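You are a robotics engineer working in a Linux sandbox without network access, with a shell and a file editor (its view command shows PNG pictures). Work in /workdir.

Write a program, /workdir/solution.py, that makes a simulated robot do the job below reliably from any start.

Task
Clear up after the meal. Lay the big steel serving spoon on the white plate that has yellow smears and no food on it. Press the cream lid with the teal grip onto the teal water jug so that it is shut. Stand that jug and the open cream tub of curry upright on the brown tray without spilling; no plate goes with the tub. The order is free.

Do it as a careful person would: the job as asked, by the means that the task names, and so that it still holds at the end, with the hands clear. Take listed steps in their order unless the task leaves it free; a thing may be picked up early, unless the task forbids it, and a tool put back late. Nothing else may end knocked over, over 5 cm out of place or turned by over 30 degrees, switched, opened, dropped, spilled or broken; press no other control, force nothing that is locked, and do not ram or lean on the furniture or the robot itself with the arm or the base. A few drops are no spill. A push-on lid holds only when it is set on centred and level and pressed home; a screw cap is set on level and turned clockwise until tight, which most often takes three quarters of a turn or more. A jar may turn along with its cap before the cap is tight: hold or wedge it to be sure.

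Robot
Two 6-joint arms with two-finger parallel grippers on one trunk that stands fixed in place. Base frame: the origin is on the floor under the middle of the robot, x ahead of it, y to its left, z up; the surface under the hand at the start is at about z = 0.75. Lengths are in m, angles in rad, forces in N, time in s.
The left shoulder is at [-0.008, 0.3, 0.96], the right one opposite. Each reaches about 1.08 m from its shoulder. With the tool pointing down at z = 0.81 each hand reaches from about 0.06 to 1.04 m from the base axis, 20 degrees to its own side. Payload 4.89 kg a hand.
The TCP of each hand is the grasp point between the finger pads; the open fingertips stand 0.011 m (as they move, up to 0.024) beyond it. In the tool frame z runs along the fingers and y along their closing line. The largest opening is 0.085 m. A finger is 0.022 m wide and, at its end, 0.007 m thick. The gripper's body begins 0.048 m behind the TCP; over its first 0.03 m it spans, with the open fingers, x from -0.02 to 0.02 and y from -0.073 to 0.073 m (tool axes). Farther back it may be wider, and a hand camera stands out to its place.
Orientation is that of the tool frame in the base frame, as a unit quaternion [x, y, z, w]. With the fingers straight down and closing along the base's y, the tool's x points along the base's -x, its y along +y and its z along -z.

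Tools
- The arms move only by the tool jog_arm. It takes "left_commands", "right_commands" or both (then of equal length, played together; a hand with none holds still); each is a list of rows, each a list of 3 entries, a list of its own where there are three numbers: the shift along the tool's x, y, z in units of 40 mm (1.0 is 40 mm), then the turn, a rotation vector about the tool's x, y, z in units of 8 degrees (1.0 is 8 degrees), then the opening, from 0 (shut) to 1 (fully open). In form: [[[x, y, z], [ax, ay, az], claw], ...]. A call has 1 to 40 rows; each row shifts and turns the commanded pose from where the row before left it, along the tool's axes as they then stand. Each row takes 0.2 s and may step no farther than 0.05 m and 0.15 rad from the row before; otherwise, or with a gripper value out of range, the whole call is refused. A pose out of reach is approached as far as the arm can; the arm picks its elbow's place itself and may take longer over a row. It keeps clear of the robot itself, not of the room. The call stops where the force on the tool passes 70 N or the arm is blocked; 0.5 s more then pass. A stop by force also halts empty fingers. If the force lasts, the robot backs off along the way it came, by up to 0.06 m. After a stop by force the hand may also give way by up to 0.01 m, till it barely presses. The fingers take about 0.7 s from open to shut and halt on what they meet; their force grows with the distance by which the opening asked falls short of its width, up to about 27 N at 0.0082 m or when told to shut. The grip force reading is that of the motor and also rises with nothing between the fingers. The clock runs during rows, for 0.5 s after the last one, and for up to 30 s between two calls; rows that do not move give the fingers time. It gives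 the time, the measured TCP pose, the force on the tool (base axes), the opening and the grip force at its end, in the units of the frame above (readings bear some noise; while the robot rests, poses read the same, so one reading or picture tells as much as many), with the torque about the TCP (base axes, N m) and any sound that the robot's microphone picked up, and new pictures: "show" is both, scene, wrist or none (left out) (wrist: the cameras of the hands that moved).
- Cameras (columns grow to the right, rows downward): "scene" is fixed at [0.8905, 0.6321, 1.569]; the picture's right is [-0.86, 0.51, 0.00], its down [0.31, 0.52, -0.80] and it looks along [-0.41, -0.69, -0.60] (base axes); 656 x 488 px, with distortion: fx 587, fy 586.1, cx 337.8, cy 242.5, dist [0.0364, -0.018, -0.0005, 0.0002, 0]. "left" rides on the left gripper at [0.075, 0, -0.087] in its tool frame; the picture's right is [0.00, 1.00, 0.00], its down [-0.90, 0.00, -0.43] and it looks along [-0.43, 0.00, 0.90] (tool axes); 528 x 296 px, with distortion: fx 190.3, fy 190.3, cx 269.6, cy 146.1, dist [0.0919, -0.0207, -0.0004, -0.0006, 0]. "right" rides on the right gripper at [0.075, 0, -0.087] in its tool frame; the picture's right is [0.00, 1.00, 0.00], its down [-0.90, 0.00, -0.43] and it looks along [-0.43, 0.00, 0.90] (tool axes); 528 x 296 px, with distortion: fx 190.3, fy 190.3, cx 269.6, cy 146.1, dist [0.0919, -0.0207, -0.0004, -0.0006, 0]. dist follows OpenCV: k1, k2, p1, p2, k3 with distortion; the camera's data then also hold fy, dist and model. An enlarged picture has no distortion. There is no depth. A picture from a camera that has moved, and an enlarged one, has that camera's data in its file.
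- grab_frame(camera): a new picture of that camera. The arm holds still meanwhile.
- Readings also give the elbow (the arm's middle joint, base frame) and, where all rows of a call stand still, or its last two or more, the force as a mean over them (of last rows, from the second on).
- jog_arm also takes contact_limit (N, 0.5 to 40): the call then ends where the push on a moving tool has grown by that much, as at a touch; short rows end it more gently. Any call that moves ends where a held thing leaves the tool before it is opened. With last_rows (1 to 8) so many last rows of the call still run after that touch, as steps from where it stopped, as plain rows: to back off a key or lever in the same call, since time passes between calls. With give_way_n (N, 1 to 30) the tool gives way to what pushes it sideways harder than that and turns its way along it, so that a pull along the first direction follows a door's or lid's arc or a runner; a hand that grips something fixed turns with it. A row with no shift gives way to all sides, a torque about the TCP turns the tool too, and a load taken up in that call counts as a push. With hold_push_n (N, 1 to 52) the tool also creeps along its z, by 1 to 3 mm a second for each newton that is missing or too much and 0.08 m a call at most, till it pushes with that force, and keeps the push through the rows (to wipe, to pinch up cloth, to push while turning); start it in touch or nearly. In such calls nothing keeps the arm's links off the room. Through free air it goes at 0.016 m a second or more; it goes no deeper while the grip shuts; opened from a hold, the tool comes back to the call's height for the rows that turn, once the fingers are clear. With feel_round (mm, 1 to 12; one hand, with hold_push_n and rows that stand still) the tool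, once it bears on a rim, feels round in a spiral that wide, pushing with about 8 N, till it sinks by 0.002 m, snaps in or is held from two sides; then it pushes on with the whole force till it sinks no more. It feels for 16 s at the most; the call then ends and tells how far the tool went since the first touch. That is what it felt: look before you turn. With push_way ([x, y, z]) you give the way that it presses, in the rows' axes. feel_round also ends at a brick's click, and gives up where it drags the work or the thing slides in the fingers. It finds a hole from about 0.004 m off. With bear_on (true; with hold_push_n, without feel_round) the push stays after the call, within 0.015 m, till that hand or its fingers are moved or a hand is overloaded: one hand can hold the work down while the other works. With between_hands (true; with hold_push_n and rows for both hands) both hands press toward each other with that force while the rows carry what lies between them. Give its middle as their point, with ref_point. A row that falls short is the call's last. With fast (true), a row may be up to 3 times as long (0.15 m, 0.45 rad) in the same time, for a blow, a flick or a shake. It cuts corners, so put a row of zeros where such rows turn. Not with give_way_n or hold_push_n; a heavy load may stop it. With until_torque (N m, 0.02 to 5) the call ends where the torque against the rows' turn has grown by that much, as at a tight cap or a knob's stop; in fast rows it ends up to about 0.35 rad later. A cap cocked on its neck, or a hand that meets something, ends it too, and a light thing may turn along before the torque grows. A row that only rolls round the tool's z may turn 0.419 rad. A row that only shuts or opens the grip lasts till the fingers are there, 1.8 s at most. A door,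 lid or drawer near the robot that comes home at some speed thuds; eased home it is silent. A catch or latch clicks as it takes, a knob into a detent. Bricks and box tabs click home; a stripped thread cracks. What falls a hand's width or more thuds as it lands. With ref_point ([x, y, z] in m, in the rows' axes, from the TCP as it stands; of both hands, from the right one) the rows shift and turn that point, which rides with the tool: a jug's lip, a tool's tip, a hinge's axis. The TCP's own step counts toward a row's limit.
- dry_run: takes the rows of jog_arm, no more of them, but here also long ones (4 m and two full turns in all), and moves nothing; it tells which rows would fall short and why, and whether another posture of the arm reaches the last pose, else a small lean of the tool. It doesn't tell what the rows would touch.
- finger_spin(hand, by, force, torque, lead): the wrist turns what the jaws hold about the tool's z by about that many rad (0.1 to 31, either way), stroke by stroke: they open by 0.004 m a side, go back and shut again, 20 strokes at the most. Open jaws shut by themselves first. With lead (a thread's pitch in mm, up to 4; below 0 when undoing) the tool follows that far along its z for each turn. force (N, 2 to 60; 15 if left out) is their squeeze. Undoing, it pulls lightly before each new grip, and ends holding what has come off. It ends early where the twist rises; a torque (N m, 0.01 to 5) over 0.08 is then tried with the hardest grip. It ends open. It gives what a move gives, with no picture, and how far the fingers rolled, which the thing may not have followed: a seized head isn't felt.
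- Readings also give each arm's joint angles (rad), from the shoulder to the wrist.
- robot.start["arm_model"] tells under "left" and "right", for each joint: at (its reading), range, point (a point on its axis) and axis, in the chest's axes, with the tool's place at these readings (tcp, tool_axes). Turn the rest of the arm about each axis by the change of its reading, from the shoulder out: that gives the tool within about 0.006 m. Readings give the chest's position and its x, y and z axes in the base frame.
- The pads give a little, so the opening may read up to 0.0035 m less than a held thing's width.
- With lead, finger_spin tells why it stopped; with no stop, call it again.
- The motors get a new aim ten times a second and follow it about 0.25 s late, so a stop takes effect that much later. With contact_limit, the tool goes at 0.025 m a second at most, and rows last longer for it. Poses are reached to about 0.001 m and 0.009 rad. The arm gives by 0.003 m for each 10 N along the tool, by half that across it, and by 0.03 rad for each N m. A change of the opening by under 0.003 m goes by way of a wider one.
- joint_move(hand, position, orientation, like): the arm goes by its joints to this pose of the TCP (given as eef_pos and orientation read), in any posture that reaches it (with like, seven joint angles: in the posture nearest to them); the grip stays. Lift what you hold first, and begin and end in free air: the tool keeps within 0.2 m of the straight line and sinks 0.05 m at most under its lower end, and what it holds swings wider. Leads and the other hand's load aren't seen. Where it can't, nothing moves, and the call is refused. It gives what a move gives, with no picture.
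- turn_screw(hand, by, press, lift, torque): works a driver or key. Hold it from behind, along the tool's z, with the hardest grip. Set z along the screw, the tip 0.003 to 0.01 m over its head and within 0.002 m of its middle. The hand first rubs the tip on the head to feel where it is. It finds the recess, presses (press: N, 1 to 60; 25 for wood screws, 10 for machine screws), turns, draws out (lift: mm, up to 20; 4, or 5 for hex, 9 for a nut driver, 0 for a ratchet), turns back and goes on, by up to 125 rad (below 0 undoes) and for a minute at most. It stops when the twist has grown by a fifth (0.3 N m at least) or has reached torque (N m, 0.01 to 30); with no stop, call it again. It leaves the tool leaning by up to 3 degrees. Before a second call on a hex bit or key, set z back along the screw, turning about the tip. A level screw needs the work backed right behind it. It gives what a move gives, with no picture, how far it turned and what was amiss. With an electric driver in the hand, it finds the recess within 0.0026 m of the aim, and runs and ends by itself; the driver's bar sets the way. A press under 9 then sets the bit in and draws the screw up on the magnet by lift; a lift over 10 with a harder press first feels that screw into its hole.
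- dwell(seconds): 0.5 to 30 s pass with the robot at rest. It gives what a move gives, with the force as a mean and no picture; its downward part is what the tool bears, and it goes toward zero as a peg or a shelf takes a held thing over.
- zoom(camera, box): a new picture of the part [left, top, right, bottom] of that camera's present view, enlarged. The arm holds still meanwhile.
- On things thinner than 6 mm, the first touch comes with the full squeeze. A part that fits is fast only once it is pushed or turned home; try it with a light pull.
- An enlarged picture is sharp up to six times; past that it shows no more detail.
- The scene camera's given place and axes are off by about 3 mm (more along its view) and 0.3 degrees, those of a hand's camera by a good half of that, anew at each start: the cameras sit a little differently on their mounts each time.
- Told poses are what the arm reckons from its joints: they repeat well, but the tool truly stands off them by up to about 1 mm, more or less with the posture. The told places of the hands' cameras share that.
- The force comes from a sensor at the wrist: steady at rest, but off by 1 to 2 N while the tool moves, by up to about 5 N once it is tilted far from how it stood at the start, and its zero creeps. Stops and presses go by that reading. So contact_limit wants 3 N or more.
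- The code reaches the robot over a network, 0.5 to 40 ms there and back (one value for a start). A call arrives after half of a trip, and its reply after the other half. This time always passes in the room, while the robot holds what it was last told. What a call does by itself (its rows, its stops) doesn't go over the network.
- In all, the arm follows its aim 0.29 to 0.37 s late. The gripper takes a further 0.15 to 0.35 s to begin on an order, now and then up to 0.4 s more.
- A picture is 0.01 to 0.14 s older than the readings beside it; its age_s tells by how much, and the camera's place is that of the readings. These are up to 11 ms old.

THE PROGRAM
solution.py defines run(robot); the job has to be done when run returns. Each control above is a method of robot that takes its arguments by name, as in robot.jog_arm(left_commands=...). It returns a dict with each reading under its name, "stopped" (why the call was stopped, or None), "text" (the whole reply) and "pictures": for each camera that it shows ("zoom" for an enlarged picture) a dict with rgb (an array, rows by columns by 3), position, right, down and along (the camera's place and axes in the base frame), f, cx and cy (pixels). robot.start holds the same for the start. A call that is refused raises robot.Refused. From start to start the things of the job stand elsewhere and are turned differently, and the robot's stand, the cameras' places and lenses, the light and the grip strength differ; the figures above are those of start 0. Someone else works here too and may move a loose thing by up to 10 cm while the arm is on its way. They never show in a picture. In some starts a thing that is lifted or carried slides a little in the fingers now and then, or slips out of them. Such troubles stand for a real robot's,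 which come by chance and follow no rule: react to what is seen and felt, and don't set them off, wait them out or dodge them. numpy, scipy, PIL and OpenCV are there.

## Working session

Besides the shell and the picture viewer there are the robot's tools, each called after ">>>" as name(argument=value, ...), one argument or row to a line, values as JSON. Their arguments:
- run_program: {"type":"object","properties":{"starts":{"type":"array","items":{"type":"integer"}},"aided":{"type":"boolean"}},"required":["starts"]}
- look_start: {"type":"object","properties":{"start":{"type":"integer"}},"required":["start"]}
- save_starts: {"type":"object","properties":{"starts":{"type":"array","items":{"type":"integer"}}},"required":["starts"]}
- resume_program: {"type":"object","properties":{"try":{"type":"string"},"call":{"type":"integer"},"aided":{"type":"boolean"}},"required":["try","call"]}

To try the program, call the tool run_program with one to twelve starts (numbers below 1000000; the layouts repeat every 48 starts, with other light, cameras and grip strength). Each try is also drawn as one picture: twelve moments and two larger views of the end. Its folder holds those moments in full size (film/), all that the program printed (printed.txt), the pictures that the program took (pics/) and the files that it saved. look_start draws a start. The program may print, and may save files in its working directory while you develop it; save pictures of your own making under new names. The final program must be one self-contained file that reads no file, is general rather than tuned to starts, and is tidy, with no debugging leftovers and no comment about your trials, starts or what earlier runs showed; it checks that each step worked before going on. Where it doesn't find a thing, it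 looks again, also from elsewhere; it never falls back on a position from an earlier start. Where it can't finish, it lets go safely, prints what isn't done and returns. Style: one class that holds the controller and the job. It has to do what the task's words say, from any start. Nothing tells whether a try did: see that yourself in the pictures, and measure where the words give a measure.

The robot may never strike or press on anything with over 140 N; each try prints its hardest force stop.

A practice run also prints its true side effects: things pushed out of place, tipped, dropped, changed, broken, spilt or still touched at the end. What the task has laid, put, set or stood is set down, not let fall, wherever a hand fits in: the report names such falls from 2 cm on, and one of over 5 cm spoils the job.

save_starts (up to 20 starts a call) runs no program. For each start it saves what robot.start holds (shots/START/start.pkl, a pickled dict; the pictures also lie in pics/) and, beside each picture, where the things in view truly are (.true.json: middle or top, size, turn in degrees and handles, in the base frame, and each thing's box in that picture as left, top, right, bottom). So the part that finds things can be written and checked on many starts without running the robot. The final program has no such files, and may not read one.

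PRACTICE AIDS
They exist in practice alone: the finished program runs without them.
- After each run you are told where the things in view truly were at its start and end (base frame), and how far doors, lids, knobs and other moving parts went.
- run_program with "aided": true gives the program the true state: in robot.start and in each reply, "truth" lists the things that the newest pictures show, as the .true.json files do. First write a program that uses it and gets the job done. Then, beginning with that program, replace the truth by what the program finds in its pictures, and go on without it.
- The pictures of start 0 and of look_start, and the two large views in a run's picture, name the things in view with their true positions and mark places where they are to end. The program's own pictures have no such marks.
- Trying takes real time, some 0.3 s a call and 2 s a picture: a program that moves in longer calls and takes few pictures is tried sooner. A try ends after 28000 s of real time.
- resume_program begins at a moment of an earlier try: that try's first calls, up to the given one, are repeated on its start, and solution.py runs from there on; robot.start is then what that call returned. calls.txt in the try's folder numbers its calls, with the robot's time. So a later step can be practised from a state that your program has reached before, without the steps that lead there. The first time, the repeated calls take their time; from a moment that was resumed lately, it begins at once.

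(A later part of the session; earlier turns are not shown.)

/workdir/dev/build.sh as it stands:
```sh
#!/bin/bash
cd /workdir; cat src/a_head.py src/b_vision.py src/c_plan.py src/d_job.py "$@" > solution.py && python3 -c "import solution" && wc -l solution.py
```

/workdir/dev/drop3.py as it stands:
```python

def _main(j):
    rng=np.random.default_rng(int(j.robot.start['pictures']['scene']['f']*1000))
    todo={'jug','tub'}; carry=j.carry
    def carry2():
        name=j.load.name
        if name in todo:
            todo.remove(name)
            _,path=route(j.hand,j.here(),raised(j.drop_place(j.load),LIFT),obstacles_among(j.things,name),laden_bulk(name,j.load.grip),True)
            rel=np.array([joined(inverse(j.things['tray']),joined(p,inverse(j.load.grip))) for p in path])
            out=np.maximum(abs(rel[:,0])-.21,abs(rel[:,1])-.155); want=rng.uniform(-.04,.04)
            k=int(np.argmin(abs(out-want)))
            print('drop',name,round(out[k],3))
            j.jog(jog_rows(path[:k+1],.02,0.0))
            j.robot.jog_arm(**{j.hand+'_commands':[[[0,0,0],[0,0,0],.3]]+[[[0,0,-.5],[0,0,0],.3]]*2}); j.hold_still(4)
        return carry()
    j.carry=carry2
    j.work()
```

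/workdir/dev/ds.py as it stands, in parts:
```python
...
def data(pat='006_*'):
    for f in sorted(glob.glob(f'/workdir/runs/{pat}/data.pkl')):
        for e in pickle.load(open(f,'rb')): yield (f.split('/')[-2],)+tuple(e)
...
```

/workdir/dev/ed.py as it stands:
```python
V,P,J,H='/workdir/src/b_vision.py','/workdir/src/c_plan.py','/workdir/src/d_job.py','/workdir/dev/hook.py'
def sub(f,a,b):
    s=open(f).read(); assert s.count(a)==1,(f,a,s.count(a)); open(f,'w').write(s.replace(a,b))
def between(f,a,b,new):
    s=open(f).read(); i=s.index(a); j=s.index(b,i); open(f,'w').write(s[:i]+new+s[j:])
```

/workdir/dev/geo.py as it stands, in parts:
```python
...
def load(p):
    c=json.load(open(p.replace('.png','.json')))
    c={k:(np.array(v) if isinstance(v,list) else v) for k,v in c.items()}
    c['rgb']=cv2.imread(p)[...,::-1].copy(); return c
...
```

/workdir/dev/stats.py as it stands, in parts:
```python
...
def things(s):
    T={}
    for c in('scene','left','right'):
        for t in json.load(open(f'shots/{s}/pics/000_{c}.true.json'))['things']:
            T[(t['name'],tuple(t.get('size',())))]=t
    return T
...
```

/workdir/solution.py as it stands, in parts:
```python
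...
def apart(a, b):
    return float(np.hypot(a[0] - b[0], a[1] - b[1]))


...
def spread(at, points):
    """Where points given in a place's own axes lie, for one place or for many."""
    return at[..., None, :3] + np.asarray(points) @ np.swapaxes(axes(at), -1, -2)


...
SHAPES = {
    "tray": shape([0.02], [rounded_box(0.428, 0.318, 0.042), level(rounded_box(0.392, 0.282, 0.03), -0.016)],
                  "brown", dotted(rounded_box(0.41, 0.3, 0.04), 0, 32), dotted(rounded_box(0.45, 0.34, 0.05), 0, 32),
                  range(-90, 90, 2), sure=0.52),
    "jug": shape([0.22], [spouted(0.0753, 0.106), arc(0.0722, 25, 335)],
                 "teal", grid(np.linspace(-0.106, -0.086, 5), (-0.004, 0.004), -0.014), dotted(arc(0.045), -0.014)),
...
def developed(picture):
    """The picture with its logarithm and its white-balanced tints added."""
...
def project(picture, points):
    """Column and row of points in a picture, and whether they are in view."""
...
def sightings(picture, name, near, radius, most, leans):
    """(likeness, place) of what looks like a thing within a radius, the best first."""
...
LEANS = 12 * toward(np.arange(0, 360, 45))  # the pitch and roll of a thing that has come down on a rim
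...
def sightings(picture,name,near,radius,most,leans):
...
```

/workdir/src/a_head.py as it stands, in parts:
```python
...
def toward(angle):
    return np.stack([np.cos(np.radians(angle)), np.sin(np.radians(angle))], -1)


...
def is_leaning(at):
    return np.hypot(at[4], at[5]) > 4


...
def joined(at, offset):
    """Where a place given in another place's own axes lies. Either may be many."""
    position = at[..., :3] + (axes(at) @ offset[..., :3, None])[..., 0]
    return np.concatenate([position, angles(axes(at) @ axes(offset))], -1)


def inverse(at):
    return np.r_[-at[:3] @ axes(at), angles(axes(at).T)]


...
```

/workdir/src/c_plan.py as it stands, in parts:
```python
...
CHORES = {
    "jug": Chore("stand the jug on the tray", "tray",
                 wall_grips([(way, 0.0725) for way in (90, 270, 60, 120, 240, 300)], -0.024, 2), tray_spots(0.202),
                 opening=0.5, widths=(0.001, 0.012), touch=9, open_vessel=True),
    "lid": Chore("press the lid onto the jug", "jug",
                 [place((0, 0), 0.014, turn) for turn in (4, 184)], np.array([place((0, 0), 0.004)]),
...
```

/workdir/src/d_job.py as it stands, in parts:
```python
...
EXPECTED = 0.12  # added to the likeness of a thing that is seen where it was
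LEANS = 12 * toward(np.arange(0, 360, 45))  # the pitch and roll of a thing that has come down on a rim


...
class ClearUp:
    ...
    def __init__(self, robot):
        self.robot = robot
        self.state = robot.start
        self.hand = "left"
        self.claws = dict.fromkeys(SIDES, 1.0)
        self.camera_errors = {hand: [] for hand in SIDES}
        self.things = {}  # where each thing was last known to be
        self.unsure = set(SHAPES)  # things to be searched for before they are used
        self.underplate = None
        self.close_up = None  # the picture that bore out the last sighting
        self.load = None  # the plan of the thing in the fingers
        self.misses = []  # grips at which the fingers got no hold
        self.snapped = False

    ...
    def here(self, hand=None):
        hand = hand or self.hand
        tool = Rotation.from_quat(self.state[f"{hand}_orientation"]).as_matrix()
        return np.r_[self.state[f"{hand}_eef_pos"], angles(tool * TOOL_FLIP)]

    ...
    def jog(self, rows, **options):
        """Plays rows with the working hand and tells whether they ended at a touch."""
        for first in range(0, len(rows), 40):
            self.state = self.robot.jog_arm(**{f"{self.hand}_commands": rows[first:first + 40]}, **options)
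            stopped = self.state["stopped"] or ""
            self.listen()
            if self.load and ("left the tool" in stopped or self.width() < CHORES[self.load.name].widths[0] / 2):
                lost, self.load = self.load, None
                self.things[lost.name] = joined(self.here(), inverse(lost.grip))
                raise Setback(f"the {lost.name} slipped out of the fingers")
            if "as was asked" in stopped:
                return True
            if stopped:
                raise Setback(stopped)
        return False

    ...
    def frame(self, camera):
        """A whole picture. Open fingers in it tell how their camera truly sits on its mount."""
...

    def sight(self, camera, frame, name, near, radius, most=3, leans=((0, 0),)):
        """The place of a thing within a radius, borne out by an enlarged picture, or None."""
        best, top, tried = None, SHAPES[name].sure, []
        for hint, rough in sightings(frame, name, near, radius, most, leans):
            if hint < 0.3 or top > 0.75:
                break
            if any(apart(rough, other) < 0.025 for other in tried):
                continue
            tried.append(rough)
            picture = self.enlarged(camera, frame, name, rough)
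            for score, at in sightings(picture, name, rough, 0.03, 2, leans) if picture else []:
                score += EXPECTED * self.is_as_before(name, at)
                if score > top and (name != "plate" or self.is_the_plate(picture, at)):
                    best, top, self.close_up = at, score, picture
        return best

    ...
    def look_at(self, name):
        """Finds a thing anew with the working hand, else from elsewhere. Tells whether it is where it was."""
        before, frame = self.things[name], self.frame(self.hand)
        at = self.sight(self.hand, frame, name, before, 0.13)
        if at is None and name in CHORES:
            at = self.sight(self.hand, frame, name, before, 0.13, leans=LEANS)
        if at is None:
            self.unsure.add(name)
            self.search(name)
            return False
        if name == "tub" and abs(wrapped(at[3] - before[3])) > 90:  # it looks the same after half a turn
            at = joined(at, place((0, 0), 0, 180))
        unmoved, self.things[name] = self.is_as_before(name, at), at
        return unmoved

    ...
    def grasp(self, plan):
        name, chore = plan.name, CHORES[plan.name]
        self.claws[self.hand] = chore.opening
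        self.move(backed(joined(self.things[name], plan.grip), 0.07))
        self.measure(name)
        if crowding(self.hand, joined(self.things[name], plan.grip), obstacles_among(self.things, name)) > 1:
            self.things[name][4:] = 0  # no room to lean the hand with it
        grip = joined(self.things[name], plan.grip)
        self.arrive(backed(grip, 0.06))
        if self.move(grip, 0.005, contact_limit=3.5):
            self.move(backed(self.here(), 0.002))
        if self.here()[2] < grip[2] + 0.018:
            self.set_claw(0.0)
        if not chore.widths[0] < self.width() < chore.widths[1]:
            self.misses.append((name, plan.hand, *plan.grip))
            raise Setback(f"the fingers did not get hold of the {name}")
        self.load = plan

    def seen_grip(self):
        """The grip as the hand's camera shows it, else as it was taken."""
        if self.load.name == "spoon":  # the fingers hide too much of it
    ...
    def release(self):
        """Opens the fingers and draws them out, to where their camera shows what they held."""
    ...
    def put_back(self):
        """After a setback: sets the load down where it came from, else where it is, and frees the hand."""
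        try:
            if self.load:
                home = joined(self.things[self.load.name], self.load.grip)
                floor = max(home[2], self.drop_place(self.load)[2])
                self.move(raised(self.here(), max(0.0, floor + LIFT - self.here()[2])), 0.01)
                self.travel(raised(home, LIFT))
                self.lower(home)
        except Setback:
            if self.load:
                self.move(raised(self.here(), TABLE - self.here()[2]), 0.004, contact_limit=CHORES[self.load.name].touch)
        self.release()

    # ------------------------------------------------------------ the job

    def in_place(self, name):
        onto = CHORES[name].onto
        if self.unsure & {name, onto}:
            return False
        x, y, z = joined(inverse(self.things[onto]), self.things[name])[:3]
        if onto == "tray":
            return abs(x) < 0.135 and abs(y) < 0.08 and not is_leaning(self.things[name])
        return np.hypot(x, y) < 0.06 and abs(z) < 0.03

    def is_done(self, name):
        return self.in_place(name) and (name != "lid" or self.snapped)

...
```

```bash
cd /workdir && python3 - <<'E'
import glob,re,collections
N=collections.Counter(); ev=collections.defaultdict(list)
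for f in sorted(glob.glob('runs/*/log.txt')):
    run=f.split('/')[1]; forced=set(re.findall(r'drop (\w+)',open(f.replace('log','printed')).read()))
    do=ph=''; seq=[]; seen=set()
    for l in open(f).read().split('\n')+['DO end']:
        w=l.split()
        if l[:1].isupper():
            if w[0]=='DO':
                if seq and do not in forced:
                    N[do]+=1
                    if any(abs(z)>6 or t>6 for p,z,t in seq): ev[do].append((run[:3]+':'+run[9:],' '.join(f'{p[:2]}{z:.0f}/{t}' for p,z,t in seq)))
                do=w[1]; seq=[]
            ph=w[0]
        m=re.match(r'\s+held \[(.*)\] tilt (\d+)',l)
        if m: seq.append((ph,float(m[1].split()[2]),int(m[2])))
print(N)
for k in('tub','jug'):
    print(k); [print('  ',*e) for e in ev[k]]
E
```

```text
Counter({'lid': 58, 'spoon': 56, 'jug': 49, 'tub': 43, '': 2})
tub
   008:13 TA-2/1 CA-8/1 LO-6/0
   008:14 TA-9/1 CA-9/1 LO-7/0
   008:15 TA-4/1 CA-14/1 LO-11/0
   008:2 TA-23/2 CA-22/2 LO-20/0
   008:6 TA-8/2 CA-7/1 CA-8/1 LO-8/0
   008:8 TA-4/1 CA-7/1 LO-5/0
   009:13 LI-4/1 CA-73/0
   009:13 LI-3/1 CA-17/1 HA-17/1 LO-15/0
   009:18 LI-3/1 CA-13/1 HA-13/1 LO-11/0
   009:19 LI-1/1 CA-6/1 HA-6/1 HA-7/1 LO-5/0
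   009:5 LI-3/2 CA-8/2 HA-9/2 LO-4/0
   011:58 LI-17/1 LO-17/1
   011:58 LI-3/1 CA-6/1 LO-5/0
   012:51 LI-5/1 CA-7/1 LO-5/0
   012:55 LI-9/1 CA-9/1 LO-7/0
   012:61 LI-3/1 CA-10/1 LO-8/0
   014:114 LI-3/0 CA-9/1 LO-9/0
   014:99 LI-3/1 CA-13/1 LO-11/0
jug
   008:11 TA-2/1 CA-8/0 LO-6/0
   008:13 TA-47/10 CA-50/10 CA-50/0 LO-26/0
   008:14 TA-1/0 CA-7/1 LO-5/0
   008:2 TA-1/0 CA-6/1 CA-6/1 LO-5/1
   008:6 TA-2/0 CA-8/1 LO-8/0
   008:8 TA-1/1 CA-20/4 CA-20/4 LO-8/0
   010:0 LI-2/1 CA-8/1 CA-7/0 HA-7/1 LO-6/0
   011:58 LI-2/1 CA-21/1 LO-20/0
   012:51 LI1/0 CA-9/0 LO-7/0
```

```bash
cd /workdir && python3 dev/summ.py 011 012 014 016 | grep "seen_grip\|measure"; python3 - <<'E'
import pickle,cv2,numpy as np,sys,time,glob
from solution import *
np.set_printoptions(precision=3,suppress=True,linewidth=200)
ims=[]
L=np.vstack([[0,0],LEANS])
for f in sorted(glob.glob('runs/016*/data.pkl')):
  D=pickle.load(open(f,'rb')); n=0
  for name,pic,near,radius,most,t in D:
    if name=='tub' and radius==.03 and t is not None and t[1]>-.2 and n<3 and apart(near,t)<.04 and pic['position'][2]<1.2:
        n+=1
        p=developed(pic); l0,a0=sightings(p,name,near,radius,most,[(0,0)])[0]; l,at=sightings(p,name,near,radius,most,L)[0]
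        if l0>.86: continue
        im=pic['rgb'][...,::-1].copy()
        for a,c in((a0,(0,0,255)),(at,(0,255,0))):
            u,v,s=project(p,spread(a,SHAPES[name].points))
            for x,y in zip(u,v): cv2.circle(im,(int(x),int(y)),1,c,-1)
        ims.append(cv2.resize(im,(380,280))); print(f[5:17],t[:4],round(l0,2),a0,round(l,2),at)
ims+= [ims[0]*0]*(-len(ims)%4)
cv2.imwrite('view/m.png',np.vstack([np.hstack(ims[i:i+4]) for i in range(0,len(ims),4)]))
E
```

```text
('jug', 'measure') 34 [0.55 0.73 0.73 0.74] [ 5.1  27.04 19.96]
('jug', 'seen_grip') 34 [0.66 0.71 0.72 0.72] [ 9.42 21.15 18.49]
('lid', 'measure') 39 [0.63 0.66 0.66 0.66] [ 1.81  1.6  33.19]
('lid', 'seen_grip') 64 [0.49 0.56 0.57 0.57] [ 2.04  3.37 31.26]
('spoon', 'measure') 29 [0.58 0.59 0.61 0.62] [1.98 2.85 6.38]
('tub', 'measure') 35 [0.41 0.6  0.78 0.78] [13.36  6.08 35.26]
('tub', 'seen_grip') 35 [0.37 0.56 0.57 0.59] [16.53 23.86 56.29]
016_start101 [ 0.648  0.234  0.807 91.   ] 0.68 [0.652 0.239 0.817 3.488 0.    0.   ] 0.84 [  0.648   0.243   0.823 -88.712 -12.889   4.568]
016_start101 [ 0.648  0.234  0.807 91.   ] 0.71 [ 0.641  0.228  0.82  84.205  0.     0.   ] 0.91 [  0.642   0.235   0.821 -90.405 -11.656   1.38 ]
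016_start101 [ 0.648  0.234  0.808 91.   ] 0.72 [ 0.656  0.243  0.816 11.651  0.     0.   ] 0.81 [  0.647   0.243   0.825 -88.941 -13.097   4.238]
016_start103 [ 0.71   0.175  0.798 69.   ] 0.55 [  0.732   0.162   0.84  -23.062   0.      0.   ] 0.68 [ 0.723  0.165  0.817 69.393 -5.772 23.362]
016_start103 [ 0.71   0.175  0.798 69.   ] 0.52 [ 0.723  0.161  0.809 80.517  0.     0.   ] 0.72 [ 0.722  0.166  0.822 68.771 -3.845 24.063]
016_start103 [ 0.71   0.175  0.798 69.   ] 0.5 [ 0.725  0.174  0.813 69.321  0.     0.   ] 0.77 [ 0.724  0.174  0.82  69.445 -2.852 22.263]
016_start104 [ 0.746  0.077  0.802 42.   ] 0.49 [ 0.764  0.055  0.836 41.652  0.     0.   ] 0.73 [ 0.754  0.054  0.811 43.911 -2.209 24.541]
016_start104 [ 0.746  0.077  0.802 42.   ] 0.47 [  0.754   0.067   0.828 -29.26    0.      0.   ] 0.76 [ 0.756  0.064  0.823 42.213  0.518 26.417]
016_start104 [ 0.746  0.077  0.802 42.   ] 0.67 [ 0.758  0.071  0.798 42.874  0.     0.   ] 0.78 [ 0.759  0.069  0.817 42.384  2.704 23.336]
016_start109 [  0.559   0.028   0.801 -36.   ] 0.8 [ 0.568  0.021  0.817 47.931  0.     0.   ] 0.91 [  0.562   0.019   0.824 -35.742   8.755  12.647]
016_start109 [  0.56    0.026   0.801 -35.   ] 0.73 [ 0.558  0.02   0.836 52.087  0.     0.   ] 0.89 [  0.559   0.028   0.818 -35.335   7.476  12.413]
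```

View /workdir/view/m.png

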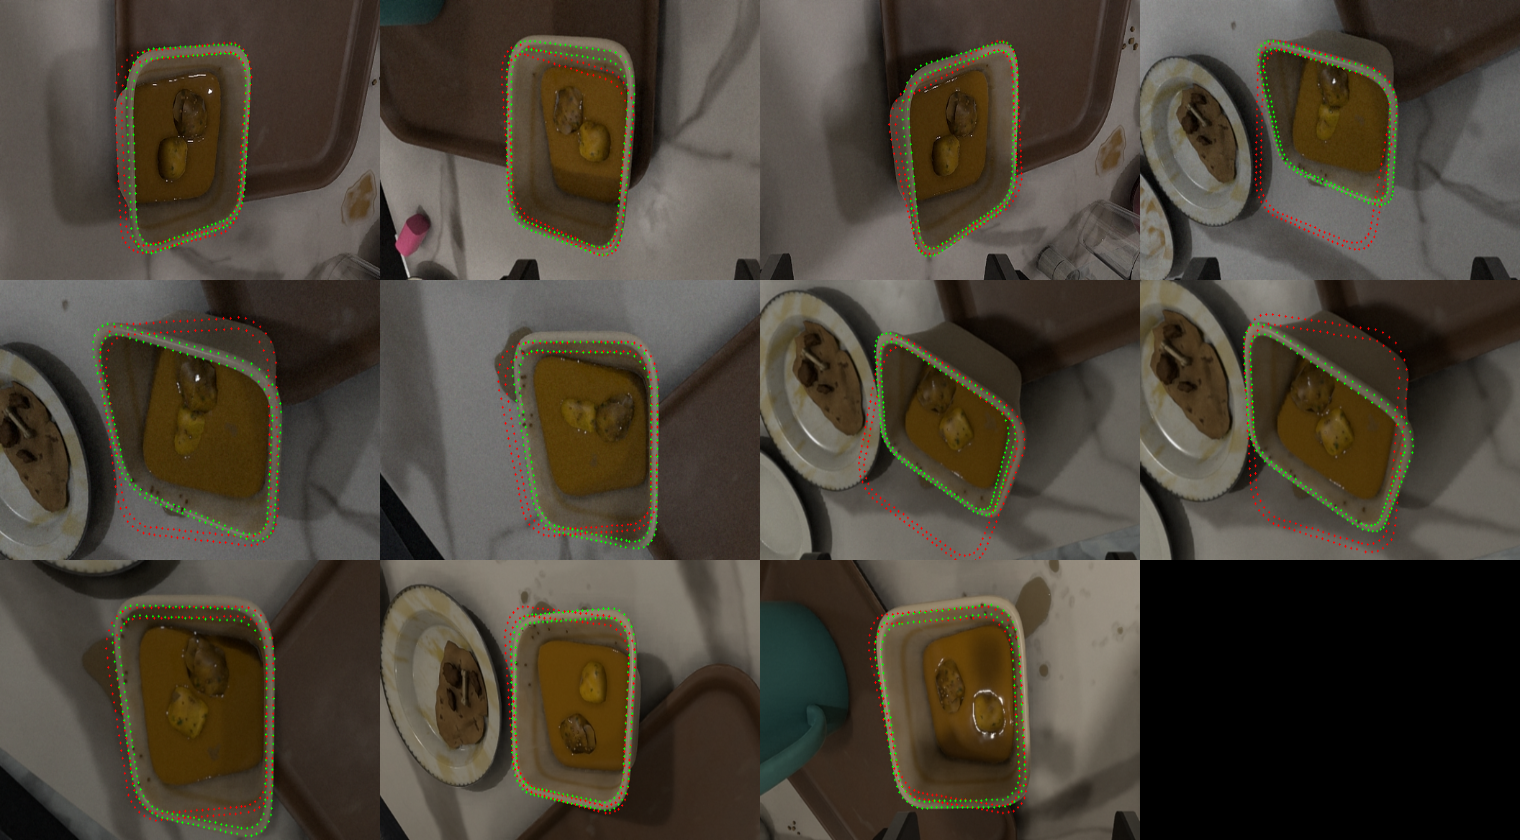

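```bash
cd /workdir/dev && python3 - <<'E'
from ed import *
sub(J,'''LEANS = 12 * toward(np.arange(0, 360, 45))  # the pitch and roll of a thing that has come down on a rim
''','''LEANS = [(0, 0), *(12 * toward(np.arange(0, 360, 45)))]  # pitch and roll: a fallen thing may lie on a rim
''')
sub(J,'def sight(self, camera, frame, name, near, radius, most=3, leans=((0, 0),)):','def sight(self, camera, frame, name, near, radius, most=3):')
sub(J,'''        best, top, tried = None, SHAPES[name].sure, []
''','''        best, top, tried = None, SHAPES[name].sure, []
        leans = LEANS if name in self.fallen else LEANS[:1]
''')
sub(J,'''        before, frame = self.things[name], self.frame(self.hand)
        at = self.sight(self.hand, frame, name, before, 0.13)
        if at is None and name in CHORES:
            at = self.sight(self.hand, frame, name, before, 0.13, leans=LEANS)
''','''        before = self.things[name]
        at = self.sight(self.hand, self.frame(self.hand), name, before, 0.13)
''')
sub(J,'''        self.underplate = None
''','''        self.fallen = set()  # things that have slipped out and are to be picked up again
        self.underplate = None
''')
sub(J,'''                lost, self.load = self.load, None
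                self.things[lost.name] = joined(self.here(), inverse(lost.grip))
''','''                lost, self.load = self.load, None
                self.things[lost.name] = joined(self.here(), inverse(lost.grip))
                self.fallen.add(lost.name)
''')
sub(J,'''        self.load = plan

''','''        self.load = plan
        self.fallen.discard(name)

''')
sub(J,' and not is_leaning(self.things[name])','')
sub(J,'return self.in_place(name) and (name != "lid" or self.snapped)','return self.in_place(name) and name not in self.fallen and (name != "lid" or self.snapped)')
E
cd .. && grep -n "fallen" src/d_job.py
```

```text
9:LEANS = [(0, 0), *(12 * toward(np.arange(0, 360, 45)))]  # pitch and roll: a fallen thing may lie on a rim
27:        self.fallen = set()  # things that have slipped out and are to be picked up again
58:                self.fallen.add(lost.name)
146:        leans = LEANS if name in self.fallen else LEANS[:1]
265:        self.fallen.discard(name)
353:        return self.in_place(name) and name not in self.fallen and (name != "lid" or self.snapped)
```

```bash
cd /workdir/dev && python3 - <<'E'
from ed import *
sub(J,'''        self.load = plan
        self.fallen.discard(name)
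''','''        self.load = plan
''')
sub(J,'''        self.release()
        self.look_at(name)
''','''        self.release()
        self.fallen.discard(name)
        self.look_at(name)
''')
sub(J,'things that have slipped out and are to be picked up again','things that have slipped out and have not been set in their place since')
s=open('drop3.py').read()
s=s.replace("todo={'jug','tub'}","todo={'jug','tub','lid','spoon'}").replace("j.load.grip),True)","j.load.grip),CHORES[name].open_vessel)").replace("k=int(np.argmin(abs(out-want)))","k=int(np.argmin(abs(out-want))) if CHORES[name].open_vessel else int(rng.integers(2,31))")
open('drop4.py','w').write(s)
E
cd .. && dev/build.sh dev/hook.py dev/drop4.py
```

```text
1026 solution.py
```

>>> run_program(
  starts=[109,101,105,106],
  aided=true,
)

```text
start 109: the program ran to its end; ended at 598 s after 295 calls; force stops 0; side effects: spilled 4 ml or g; something was spilt; picture: runs/017_start109/film.png
truly, at the start (base frame, m): serving spoon middle [0.767, -0.107, 0.78], turned -125.0 degrees; curry plate middle [0.346, -0.167, 0.764], turned -50.0 degrees; water jug middle [0.51, -0.264, 0.859], turned 28.0 degrees; canteen tray middle [0.632, 0.223, 0.761], turned 179.0 degrees; food tub middle [0.799, -0.295, 0.788], turned -52.0 degrees; jug lid middle [0.601, -0.42, 0.997], turned 2.0 degrees; water jug middle [0.579, -0.421, 0.869], turned 2.0 degrees
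truly, at the end (base frame, m): serving spoon middle [0.354, -0.175, 0.777], turned -47.0 degrees; curry plate middle [0.346, -0.167, 0.764], turned -50.0 degrees; water jug middle [0.729, 0.221, 0.863], turned 32.0 degrees; canteen tray middle [0.632, 0.223, 0.761], turned 179.0 degrees; food tub middle [0.53, 0.266, 0.787], turned -31.0 degrees; jug lid middle [0.601, -0.42, 0.997], turned 2.0 degrees
drop jug 0.026
Setback: the jug slipped out of the fingers.
drop lid -0.021
Setback: the lid slipped out of the fingers.
Setback: no hand has room to carry the lid.
Setback: no hand has room to carry the lid.
Setback: no hand has room to carry the lid.
Setback: no hand has room to carry the lid.
drop spoon 0.138
Setback: the spoon slipped out of the fingers.
drop tub 0.026
Setback: the tub slipped out of the fingers.
Setback: the tub has slid in the fingers.
Setback: the tub has slid in the fingers.
Setback: the tub has slid in the fingers.
Setback: the tub has slid in the fingers.
Setback: no hand has room to carry the lid.
Setback: no hand has room to carry the lid.
Setback: no hand has room to carry the lid.
Setback: no hand has room to carry the lid.
Setback: no hand has room to carry the lid.
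Not done: press the lid onto the jug.
t 597.9

start 101: the program ran to its end; ended at 638 s after 265 calls; force stops 0; side effects: scrap was pushed out of place; scrap was pushed out of place; tray was pushed out of place; scrap was pushed out of place; roti was pushed out of place; teal jug/cap was dropped, not set down; picture: runs/017_start101/film.png
truly, at the start (base frame, m): serving spoon middle [0.717, -0.057, 0.78], turned -125.0 degrees; curry plate middle [0.296, -0.117, 0.764], turned -50.0 degrees; water jug middle [0.46, -0.214, 0.859], turned 28.0 degrees; canteen tray middle [0.498, 0.342, 0.761], turned -179.0 degrees; food tub middle [0.749, -0.245, 0.788], turned -52.0 degrees; jug lid middle [0.551, -0.37, 0.997], turned 2.0 degrees; water jug middle [0.529, -0.371, 0.869], turned 2.0 degrees; potato piece middle [0.726, -0.247, 0.777], turned -128.0 degrees; chicken piece middle [0.756, -0.266, 0.776], turned -28.0 degrees; chicken piece middle [0.758, -0.228, 0.777], turned -50.0 degrees; underplate middle [0.752, -0.241, 0.764], turned -70.0 degrees; chicken scrap middle [0.651, -0.059, 0.767], turned -70.0 degrees; bread plate middle [0.675, -0.055, 0.764], turned -80.0 degrees; chicken bone middle [0.645, -0.039, 0.766], turned -142.0 degrees; chicken scrap middle [0.672, -0.045, 0.765], turned -105.0 degrees; chicken scrap middle [0.63, -0.032, 0.765], turned -117.0 degrees
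truly, at the end (base frame, m): serving spoon middle [0.305, -0.128, 0.776], turned -46.0 degrees; curry plate middle [0.293, -0.115, 0.764], turned -47.0 degrees; water jug middle [0.596, 0.396, 0.863], turned -10.0 degrees; canteen tray middle [0.512, 0.489, 0.761], turned 168.0 degrees; food tub middle [0.402, 0.157, 0.783], turned 128.0 degrees; chicken piece middle [0.377, 0.168, 0.764], turned 161.0 degrees; potato piece middle [0.423, 0.164, 0.772], turned -2.0 degrees; chicken piece middle [0.396, 0.131, 0.772], turned 119.0 degrees; toothpick holder middle [0.278, 0.04, 0.764], turned -46.0 degrees; holder cap middle [0.254, 0.016, 0.764], turned -46.0 degrees; jug lid middle [0.605, 0.124, 0.763], turned -10.0 degrees
drop jug -0.017
Setback: the jug slipped out of the fingers.
drop lid -0.083
Setback: the lid slipped out of the fingers.
Setback: the lid is nowhere to be seen.
Setback: the lid is nowhere to be seen.
drop spoon 0.185
Setback: the spoon slipped out of the fingers.
Setback: the fingers did not get hold of the spoon.
Setback: the spoon slipped out of the fingers.
drop tub 0.025
Setback: the tub slipped out of the fingers.
Setback: the hand did not get to its place.
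Setback: the hand did not get to its place.
Setback: the hand did not get to its place.
Setback: the hand did not get to its place.
Setback: the hand did not get to its place.
Setback: the hand did not get to its place.
Setback: the hand did not get to its place.
Setback: the hand did not get to its place.
Setback: the hand did not get to its place.
Setback: the hand did not get to its place.
Setback: the hand did not get to its place.
Setback: the hand did not get to its place.
Setback: the hand did not get to its place.
Setback: the hand did not get to its place.
Not done: press the lid onto the jug; stand the curry tub on the tray.
t 637.8

start 105: the program ran to its end; ended at 818 s after 349 calls; force stops 0; side effects: teal jug/cap was dropped, not set down; serving spoon was dropped, not set down; picture: runs/017_start105/film.png
truly, at the start (base frame, m): serving spoon middle [0.717, -0.107, 0.78], turned -125.0 degrees; curry plate middle [0.296, -0.167, 0.764], turned -50.0 degrees; water jug middle [0.46, -0.264, 0.859], turned 28.0 degrees; canteen tray middle [0.518, 0.27, 0.761], turned -170.0 degrees; food tub middle [0.749, -0.295, 0.788], turned -52.0 degrees; jug lid middle [0.551, -0.42, 0.997], turned 2.0 degrees; water jug middle [0.529, -0.421, 0.869], turned 2.0 degrees; potato piece middle [0.727, -0.297, 0.777], turned -128.0 degrees; chicken piece middle [0.756, -0.316, 0.776], turned -28.0 degrees; chicken piece middle [0.758, -0.278, 0.777], turned -50.0 degrees; underplate middle [0.752, -0.291, 0.764], turned -70.0 degrees; tub lid middle [0.825, -0.5, 0.754], turned -82.0 degrees
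truly, at the end (base frame, m): serving spoon middle [0.298, -0.172, 0.778], turned -42.0 degrees; curry plate middle [0.296, -0.167, 0.764], turned -50.0 degrees; water jug middle [0.404, 0.248, 0.863], turned 27.0 degrees; canteen tray middle [0.518, 0.27, 0.761], turned -170.0 degrees; food tub middle [0.622, 0.246, 0.787], turned -50.0 degrees; jug lid middle [0.551, -0.42, 0.997], turned 2.0 degrees
drop jug -0.022
Setback: the jug slipped out of the fingers.
drop lid -0.079
Setback: the lid slipped out of the fingers.
Setback: the lid is nowhere to be seen.
Setback: the lid is nowhere to be seen.
drop spoon 0.174
Setback: the spoon slipped out of the fingers.
Setback: the spoon slipped out of the fingers.
Setback: the tub has slid in the fingers.
drop tub -0.021
Setback: the tub slipped out of the fingers.
Setback: the hand did not get to its place.
Setback: the tub has slid in the fingers.
Setback: the lid is nowhere to be seen.
Not done: press the lid onto the jug.
t 818.2

start 106: the program ran to its end; ended at 809 s after 461 calls; force stops 0; side effects: spilled 45 ml or g; chicken was pushed out of place; serving spoon was dropped, not set down; something was spilt; serving spoon was let fall 11 cm into its place; picture: runs/017_start106/film.png
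truly, at the start (base frame, m): serving spoon middle [0.767, -0.107, 0.78], turned -125.0 degrees; curry plate middle [0.346, -0.167, 0.764], turned -50.0 degrees; water jug middle [0.51, -0.264, 0.859], turned 28.0 degrees; canteen tray middle [0.558, 0.261, 0.761], turned -175.0 degrees; food tub middle [0.799, -0.295, 0.788], turned -52.0 degrees; jug lid middle [0.601, -0.42, 0.997], turned 2.0 degrees; water jug middle [0.579, -0.421, 0.869], turned 2.0 degrees; toothpick holder middle [0.329, -0.011, 0.764], turned -46.0 degrees; yoghurt plate middle [0.346, -0.355, 0.764], turned -15.0 degrees; holder cap middle [0.305, -0.034, 0.764], turned -49.0 degrees
truly, at the end (base frame, m): serving spoon middle [0.438, -0.127, 0.753], turned -73.0 degrees; curry plate middle [0.341, -0.163, 0.764], turned -50.0 degrees; water jug middle [0.645, 0.302, 0.863], turned 34.0 degrees; canteen tray middle [0.558, 0.261, 0.761], turned -175.0 degrees; food tub middle [0.442, 0.285, 0.787], turned 34.0 degrees; jug lid middle [0.601, -0.42, 0.997], turned 2.0 degrees
drop jug -0.011
Setback: the jug slipped out of the fingers.
drop lid 0.038
Setback: the lid slipped out of the fingers.
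Setback: the lid did not sink into the jug's mouth.
Setback: the lid did not sink into the jug's mouth.
Setback: the lid did not sink into the jug's mouth.
Setback: the lid did not sink into the jug's mouth.
drop spoon 0.224
Setback: the spoon slipped out of the fingers.
Setback: the fingers did not get hold of the spoon.
Setback: the fingers did not get hold of the spoon.
Setback: the fingers did not get hold of the spoon.
Setback: the fingers did not get hold of the spoon.
drop tub -0.028
Setback: the tub slipped out of the fingers.
Setback: the lid has slid in the fingers.
Setback: the lid has slid in the fingers.
Setback: the fingers did not get hold of the spoon.
Setback: the fingers did not get hold of the spoon.
Setback: the fingers did not get hold of the spoon.
Setback: the fingers did not get hold of the spoon.
Setback: the fingers did not get hold of the spoon.
Not done: lay the serving spoon on the smeared plate.
t 809.0
```

```bash
cd /workdir && f(){ awk "/DO $2/{c++} c>=$3" runs/017_start$1/log.txt | grep -v "see tray zoom\|^SEARCH\|^RELEASE\|^PUT_BACK" | sed 's/ M \[[^]]*\]//' | cut -c1-190 | sed -n 1,$4p; }; echo 105 spoon; f 105 spoon 2 62; echo 106 spoon; f 106 spoon 2 26
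```

```text
105 spoon
DO spoon
PLAN spoon right 0.08 [-0.005  0.     0.01   0.     0.     0.   ] [  0.008  -0.008   0.002 135.      3.      0.   ]
  t=485.8 r n=26  [0.5185, -0.0639, 1.1182] [92.4, 1.1, 0.0] F [0.0, -0.1, -0.3] w 0.0852 
    see spoon lean r=0.13 0.80T[-0.3,-0.1,5.9,0.4,2.6] 0.80T[-0.5,-0.2,3.7,0.1,1.1] 0.78T[0.3,-3.1,11.0,1.0,0.0] 
    see spoon lean zoom 0.84T[-0.7,0.2,1.1,0.1,0.7] 
GRASP
  t=492.8 r n=10  [0.5165, -0.0805, 0.8413] [92.7, 0.8, -1.2] F [-0.1, 0.0, -0.2] w 0.0279 
    close spoon 0.58 [-0.168 -0.487  7.638] measure other 0 [ 3.365 -1.076]
  t=493.8 r n=1  [0.5179, -0.0836, 0.838] [93.9, 0.0, -0.2] F [-0.7, 0.0, 0.0] w 0.0279 
  t=497.1 r n=13 {'contact_limit': 3.5} [0.5177, -0.0815, 0.7779] [93.9, 0.0, -0.2] F [-0.3, 0.0, 0.8] w 0.0279 
  t=498.4 r n=1  [0.5179, -0.0815, 0.778] [93.9, 0.2, 0.3] F [0.4, 0.0, -0.6] w 0.0111 
LIFT
  t=500.2 r n=6  [0.5175, -0.0816, 0.8243] [93.9, 0.2, 0.3] F [-1.0, 0.4, -1.3] w 0.0111 
     held [-2.321  0.212 -9.295  0.112] tilt 3
CARRY
  t=502.5 r n=7  [0.3069, -0.1802, 0.8341] [137.2, 3.1, -0.2] F [-0.3, 0.4, -1.0] w 0.0108 
     held [ -3.794  -0.129 -11.066  -0.191] tilt 8
HAS_MOVED plate
    see plate r=0.13 0.52T[2.7,0.4,3.0,0.0,0.0] 0.27F[0.19,-0.21] 0.27F[0.22,-0.21] 
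    see plate zoom 0.53T[2.6,0.7,2.6,0.0,0.0] [0.247 0.001]
  -> has_moved False
LOWER
  t=505.7 r n=24 {'contact_limit': 3} [0.3075, -0.1803, 0.8056] [137.0, 3.0, -0.2] F [-0.3, 0.1, -0.4] w 0.0 stopped in row 12 (right hand): the held thing left the tool
     held [ -5.489  -3.259 -12.668  -0.041] tilt 0
SETBACK the spoon slipped out of the fingers
  t=507.2 r n=1  [0.3075, -0.1804, 0.8058] [137.0, 3.0, -0.2] F [-0.4, -0.1, 0.2] w 0.03 
  t=509.1 r n=6  [0.3016, -0.1757, 0.956] [137.1, 3.1, -0.3] F [-0.2, 0.2, -1.0] w 0.03 
  t=510.7 r n=1  [0.3017, -0.1757, 0.9561] [137.1, 3.1, -0.3] F [0.2, 0.5, -0.8] w 0.0852 
DO spoon
PLAN spoon right 0.0 [-0.005  0.     0.01   0.     0.     0.   ] [  0.008  -0.008   0.002 135.      3.      0.   ]
  t=512.4 r n=1  [0.3011, -0.1745, 0.9551] [137.1, 3.1, -0.3] F [-0.7, 0.2, -0.5] w 0.0852 
    see spoon lean r=0.13 0.76T[4.9,-4.2,-4.6,-0.6,-8.5] 0.75T[5.1,-4.5,-5.1,-0.5,-8.9] 0.75T[6.2,-6.3,-5.7,-0.0,-12.3] 
    see spoon lean zoom 0.71T[6.4,-5.2,1.5,-0.8,-12.0] 
GRASP
  t=520.1 r n=4  [0.3304, -0.2021, 0.8615] [136.3, -12.1, -2.0] F [-1.6, 0.8, 0.2] w 0.0288 
    close spoon 0.54 [ 6.481 -5.958  3.631] measure other 0 [-6.916 -2.254]
  t=521.5 r n=3  [0.3259, -0.1962, 0.8562] [136.1, -7.0, -2.4] F [-0.8, -0.1, 0.5] w 0.0288 
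  t=524.8 r n=13 {'contact_limit': 3.5} [0.3221, -0.1894, 0.7951] [136.7, -7.1, -2.4] F [-0.9, 0.5, 0.8] w 0.0288 
  t=526.3 r n=1  [0.322, -0.1892, 0.7952] [136.7, -6.6, -2.2] F [-1.0, 0.1, 0.2] w 0.0117 
LIFT
  t=528.1 r n=6  [0.322, -0.189, 0.8413] [136.7, -7.1, -2.0] F [-0.3, 0.5, -0.3] w 0.0117 
     held [ 8.913  0.029 -4.132  0.538] tilt 1
CARRY
  t=529.2 r n=2  [0.3075, -0.1803, 0.8349] [137.5, 3.3, -0.3] F [-0.1, -0.5, -0.8] w 0.0117 
     held [ 7.044  0.429 -4.224  0.445] tilt 10
HAS_MOVED plate
    see plate r=0.13 0.63T[1.3,0.1,-3.2,0.0,0.0] 0.26F[0.19,-0.21] 0.22F[0.23,-0.21] 
    see plate zoom 0.52T[2.5,0.4,2.6,0.0,0.0] [0.26 0.  ]
  -> has_moved False
LOWER
  t=533.5 r n=24 {'contact_limit': 3} [0.3075, -0.1803, 0.7947] [137.0, 3.4, -0.4] F [0.2, -0.3, 0.4] w 0.0117 stopped in row 16 (right hand): the force on the tool change
     held [8.166 0.46  1.074 0.955] tilt 2
  -> lower 0.005452024871240191
  t=534.7 r n=1  [0.3076, -0.1803, 0.7947] [137.0, 3.2, 0.2] F [0.0, -0.3, -0.2] w 0.0285 
  t=536.6 r n=6  [0.3009, -0.1749, 0.9449] [137.0, 3.2, 0.1] F [-0.4, -0.3, -1.2] w 0.0285 
  t=538.3 r n=1  [0.3011, -0.1749, 0.9448] [137.0, 3.2, 0.2] F [-0.2, -0.7, -0.9] w 0.0852 
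    see spoon r=0.13 0.76T[0.7,-0.6,-3.5,-0.1,-2.5] 0.74T[-0.7,0.7,-3.3,-0.1,-1.1] 0.56T[-14.5,13.6,-25.7,-0.2,0.4] 
    see spoon zoom 0.75T[1.2,-0.7,-1.4,-0.2,-1.9] 
HAS_MOVED plate
    see plate r=0.13 0.78T[0.6,-0.3,1.2,0.0,0.0] 0.47F[0.3,-0.15] 0.37F[0.23,-0.02] 
    see plate zoom 0.79T[0.4,-0.2,0.4,0.0,0.0] [0.302 0.013]
  -> has_moved False
106 spoon
DO spoon
PLAN spoon right 0.04 [-0.005  0.     0.01   0.     0.     0.   ] [  0.008  -0.008   0.002 135.      3.      0.   ]
  t=349.8 l n=20  [0.3565, 0.619, 1.3022] [-61.5, -24.9, 0.0] F [1.6, -1.0, -0.5] w 0.0848 
  t=350.6 l n=1  [0.3604, 0.6202, 1.2999] [-62.1, -24.9, 0.0] F [0.7, -1.2, 0.1] w 0.0848 
  t=354.1 r n=14  [0.434, -0.1288, 1.067] [118.8, 2.5, -0.0] F [-0.3, 0.4, 0.4] w 0.0853 
    see spoon lean r=0.13 0.86T[2.1,-1.7,-0.7,-0.1,-5.9] 0.85T[1.8,-0.7,-0.7,0.2,-3.7] 0.85T[1.9,-0.1,5.3,0.0,1.2] 
    see spoon lean zoom 0.93T[0.9,-4.3,-4.6,-0.2,-8.6] 
GRASP
  t=362.2 r n=8  [0.4568, -0.1436, 0.8323] [106.9, -8.7, 10.1] F [-0.8, -0.4, 1.2] w 0.0283 
    close spoon 0.54 [ 0.71  -3.547 -4.657] measure other 0 [-6.565 10.061]
  t=363.5 r n=2  [0.4546, -0.1386, 0.8233] [106.8, -6.6, 9.9] F [-0.4, -0.5, 0.8] w 0.0283 
  t=365.5 r n=13 {'contact_limit': 3.5} [0.4487, -0.1377, 0.7988] [106.8, -6.6, 9.9] F [-0.5, -0.5, 0.7] w 0.0283 stopped in row 8 (right hand): the force on the tool changed
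  t=366.4 r n=1  [0.4487, -0.1376, 0.8007] [106.9, -6.5, 9.8] F [-0.4, -0.2, 0.6] w 0.0283 
SETBACK the fingers did not get hold of the spoon
  t=368.2 r n=6  [0.4789, -0.1466, 0.9469] [106.9, -6.5, 9.8] F [-0.5, -0.5, 0.5] w 0.0283 
  t=370.0 r n=1  [0.4789, -0.1466, 0.9468] [106.9, -6.5, 9.8] F [-0.5, -0.5, 0.8] w 0.0853 
DO spoon
PLAN spoon left 0.05 [ -0.005   0.      0.01  180.      0.      0.   ] [  0.008  -0.008   0.002 135.      3.      0.   ]
  t=374.7 r n=16  [0.3599, -0.6196, 1.301] [61.9, -25.0, 0.2] F [-0.1, 0.1, 0.5] w 0.0853 
  t=380.0 l n=23  [0.4712, -0.1451, 0.9124] [-73.0, 6.6, -10.2] F [-0.3, -1.0, 0.7] w 0.0848 
  t=380.8 l n=1  [0.4726, -0.1441, 0.9116] [-73.5, 6.4, -9.7] F [0.2, -0.8, 0.7] w 0.0848 
    see spoon lean r=0.13 0.91T[-2.0,-0.4,-7.5,0.1,-2.6] 0.90T[-2.0,-0.8,-8.4,-0.4,-4.4] 0.88T[-1.0,-2.7,-7.3,-2.4,-15.6] 
    see spoon lean zoom 0.89T[-0.6,-0.9,-4.7,-0.4,-2.9] 
GRASP
  t=388.5 l n=3  [0.4544, -0.1323, 0.8329] [-73.2, 3.1, -11.8] F [-0.3, -0.6, 0.6] w 0.0279 
    close spoon 0.75 [-0.322 -0.87  -3.38 ] measure other 0 [-1.49  11.369]
```

```bash
cd /workdir && python3 - <<'E'
import cv2,numpy as np,glob
ims=[]
for s in (109,101,105,106):
    fs=sorted(glob.glob(f'runs/017_start{s}/film/*')); im=cv2.imread([f for f in fs if 'end' not in f][-1]); ims.append(cv2.resize(im,(656,488)))
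cv2.imwrite('view/m.png',np.vstack([np.hstack(ims[:2]),np.hstack(ims[2:])])); print(fs[-4:])
E
```

```text
['runs/017_start106/film/08_457s.png', 'runs/017_start106/film/09_568s.png', 'runs/017_start106/film/10_741s.png', 'runs/017_start106/film/11_809s.png']
```

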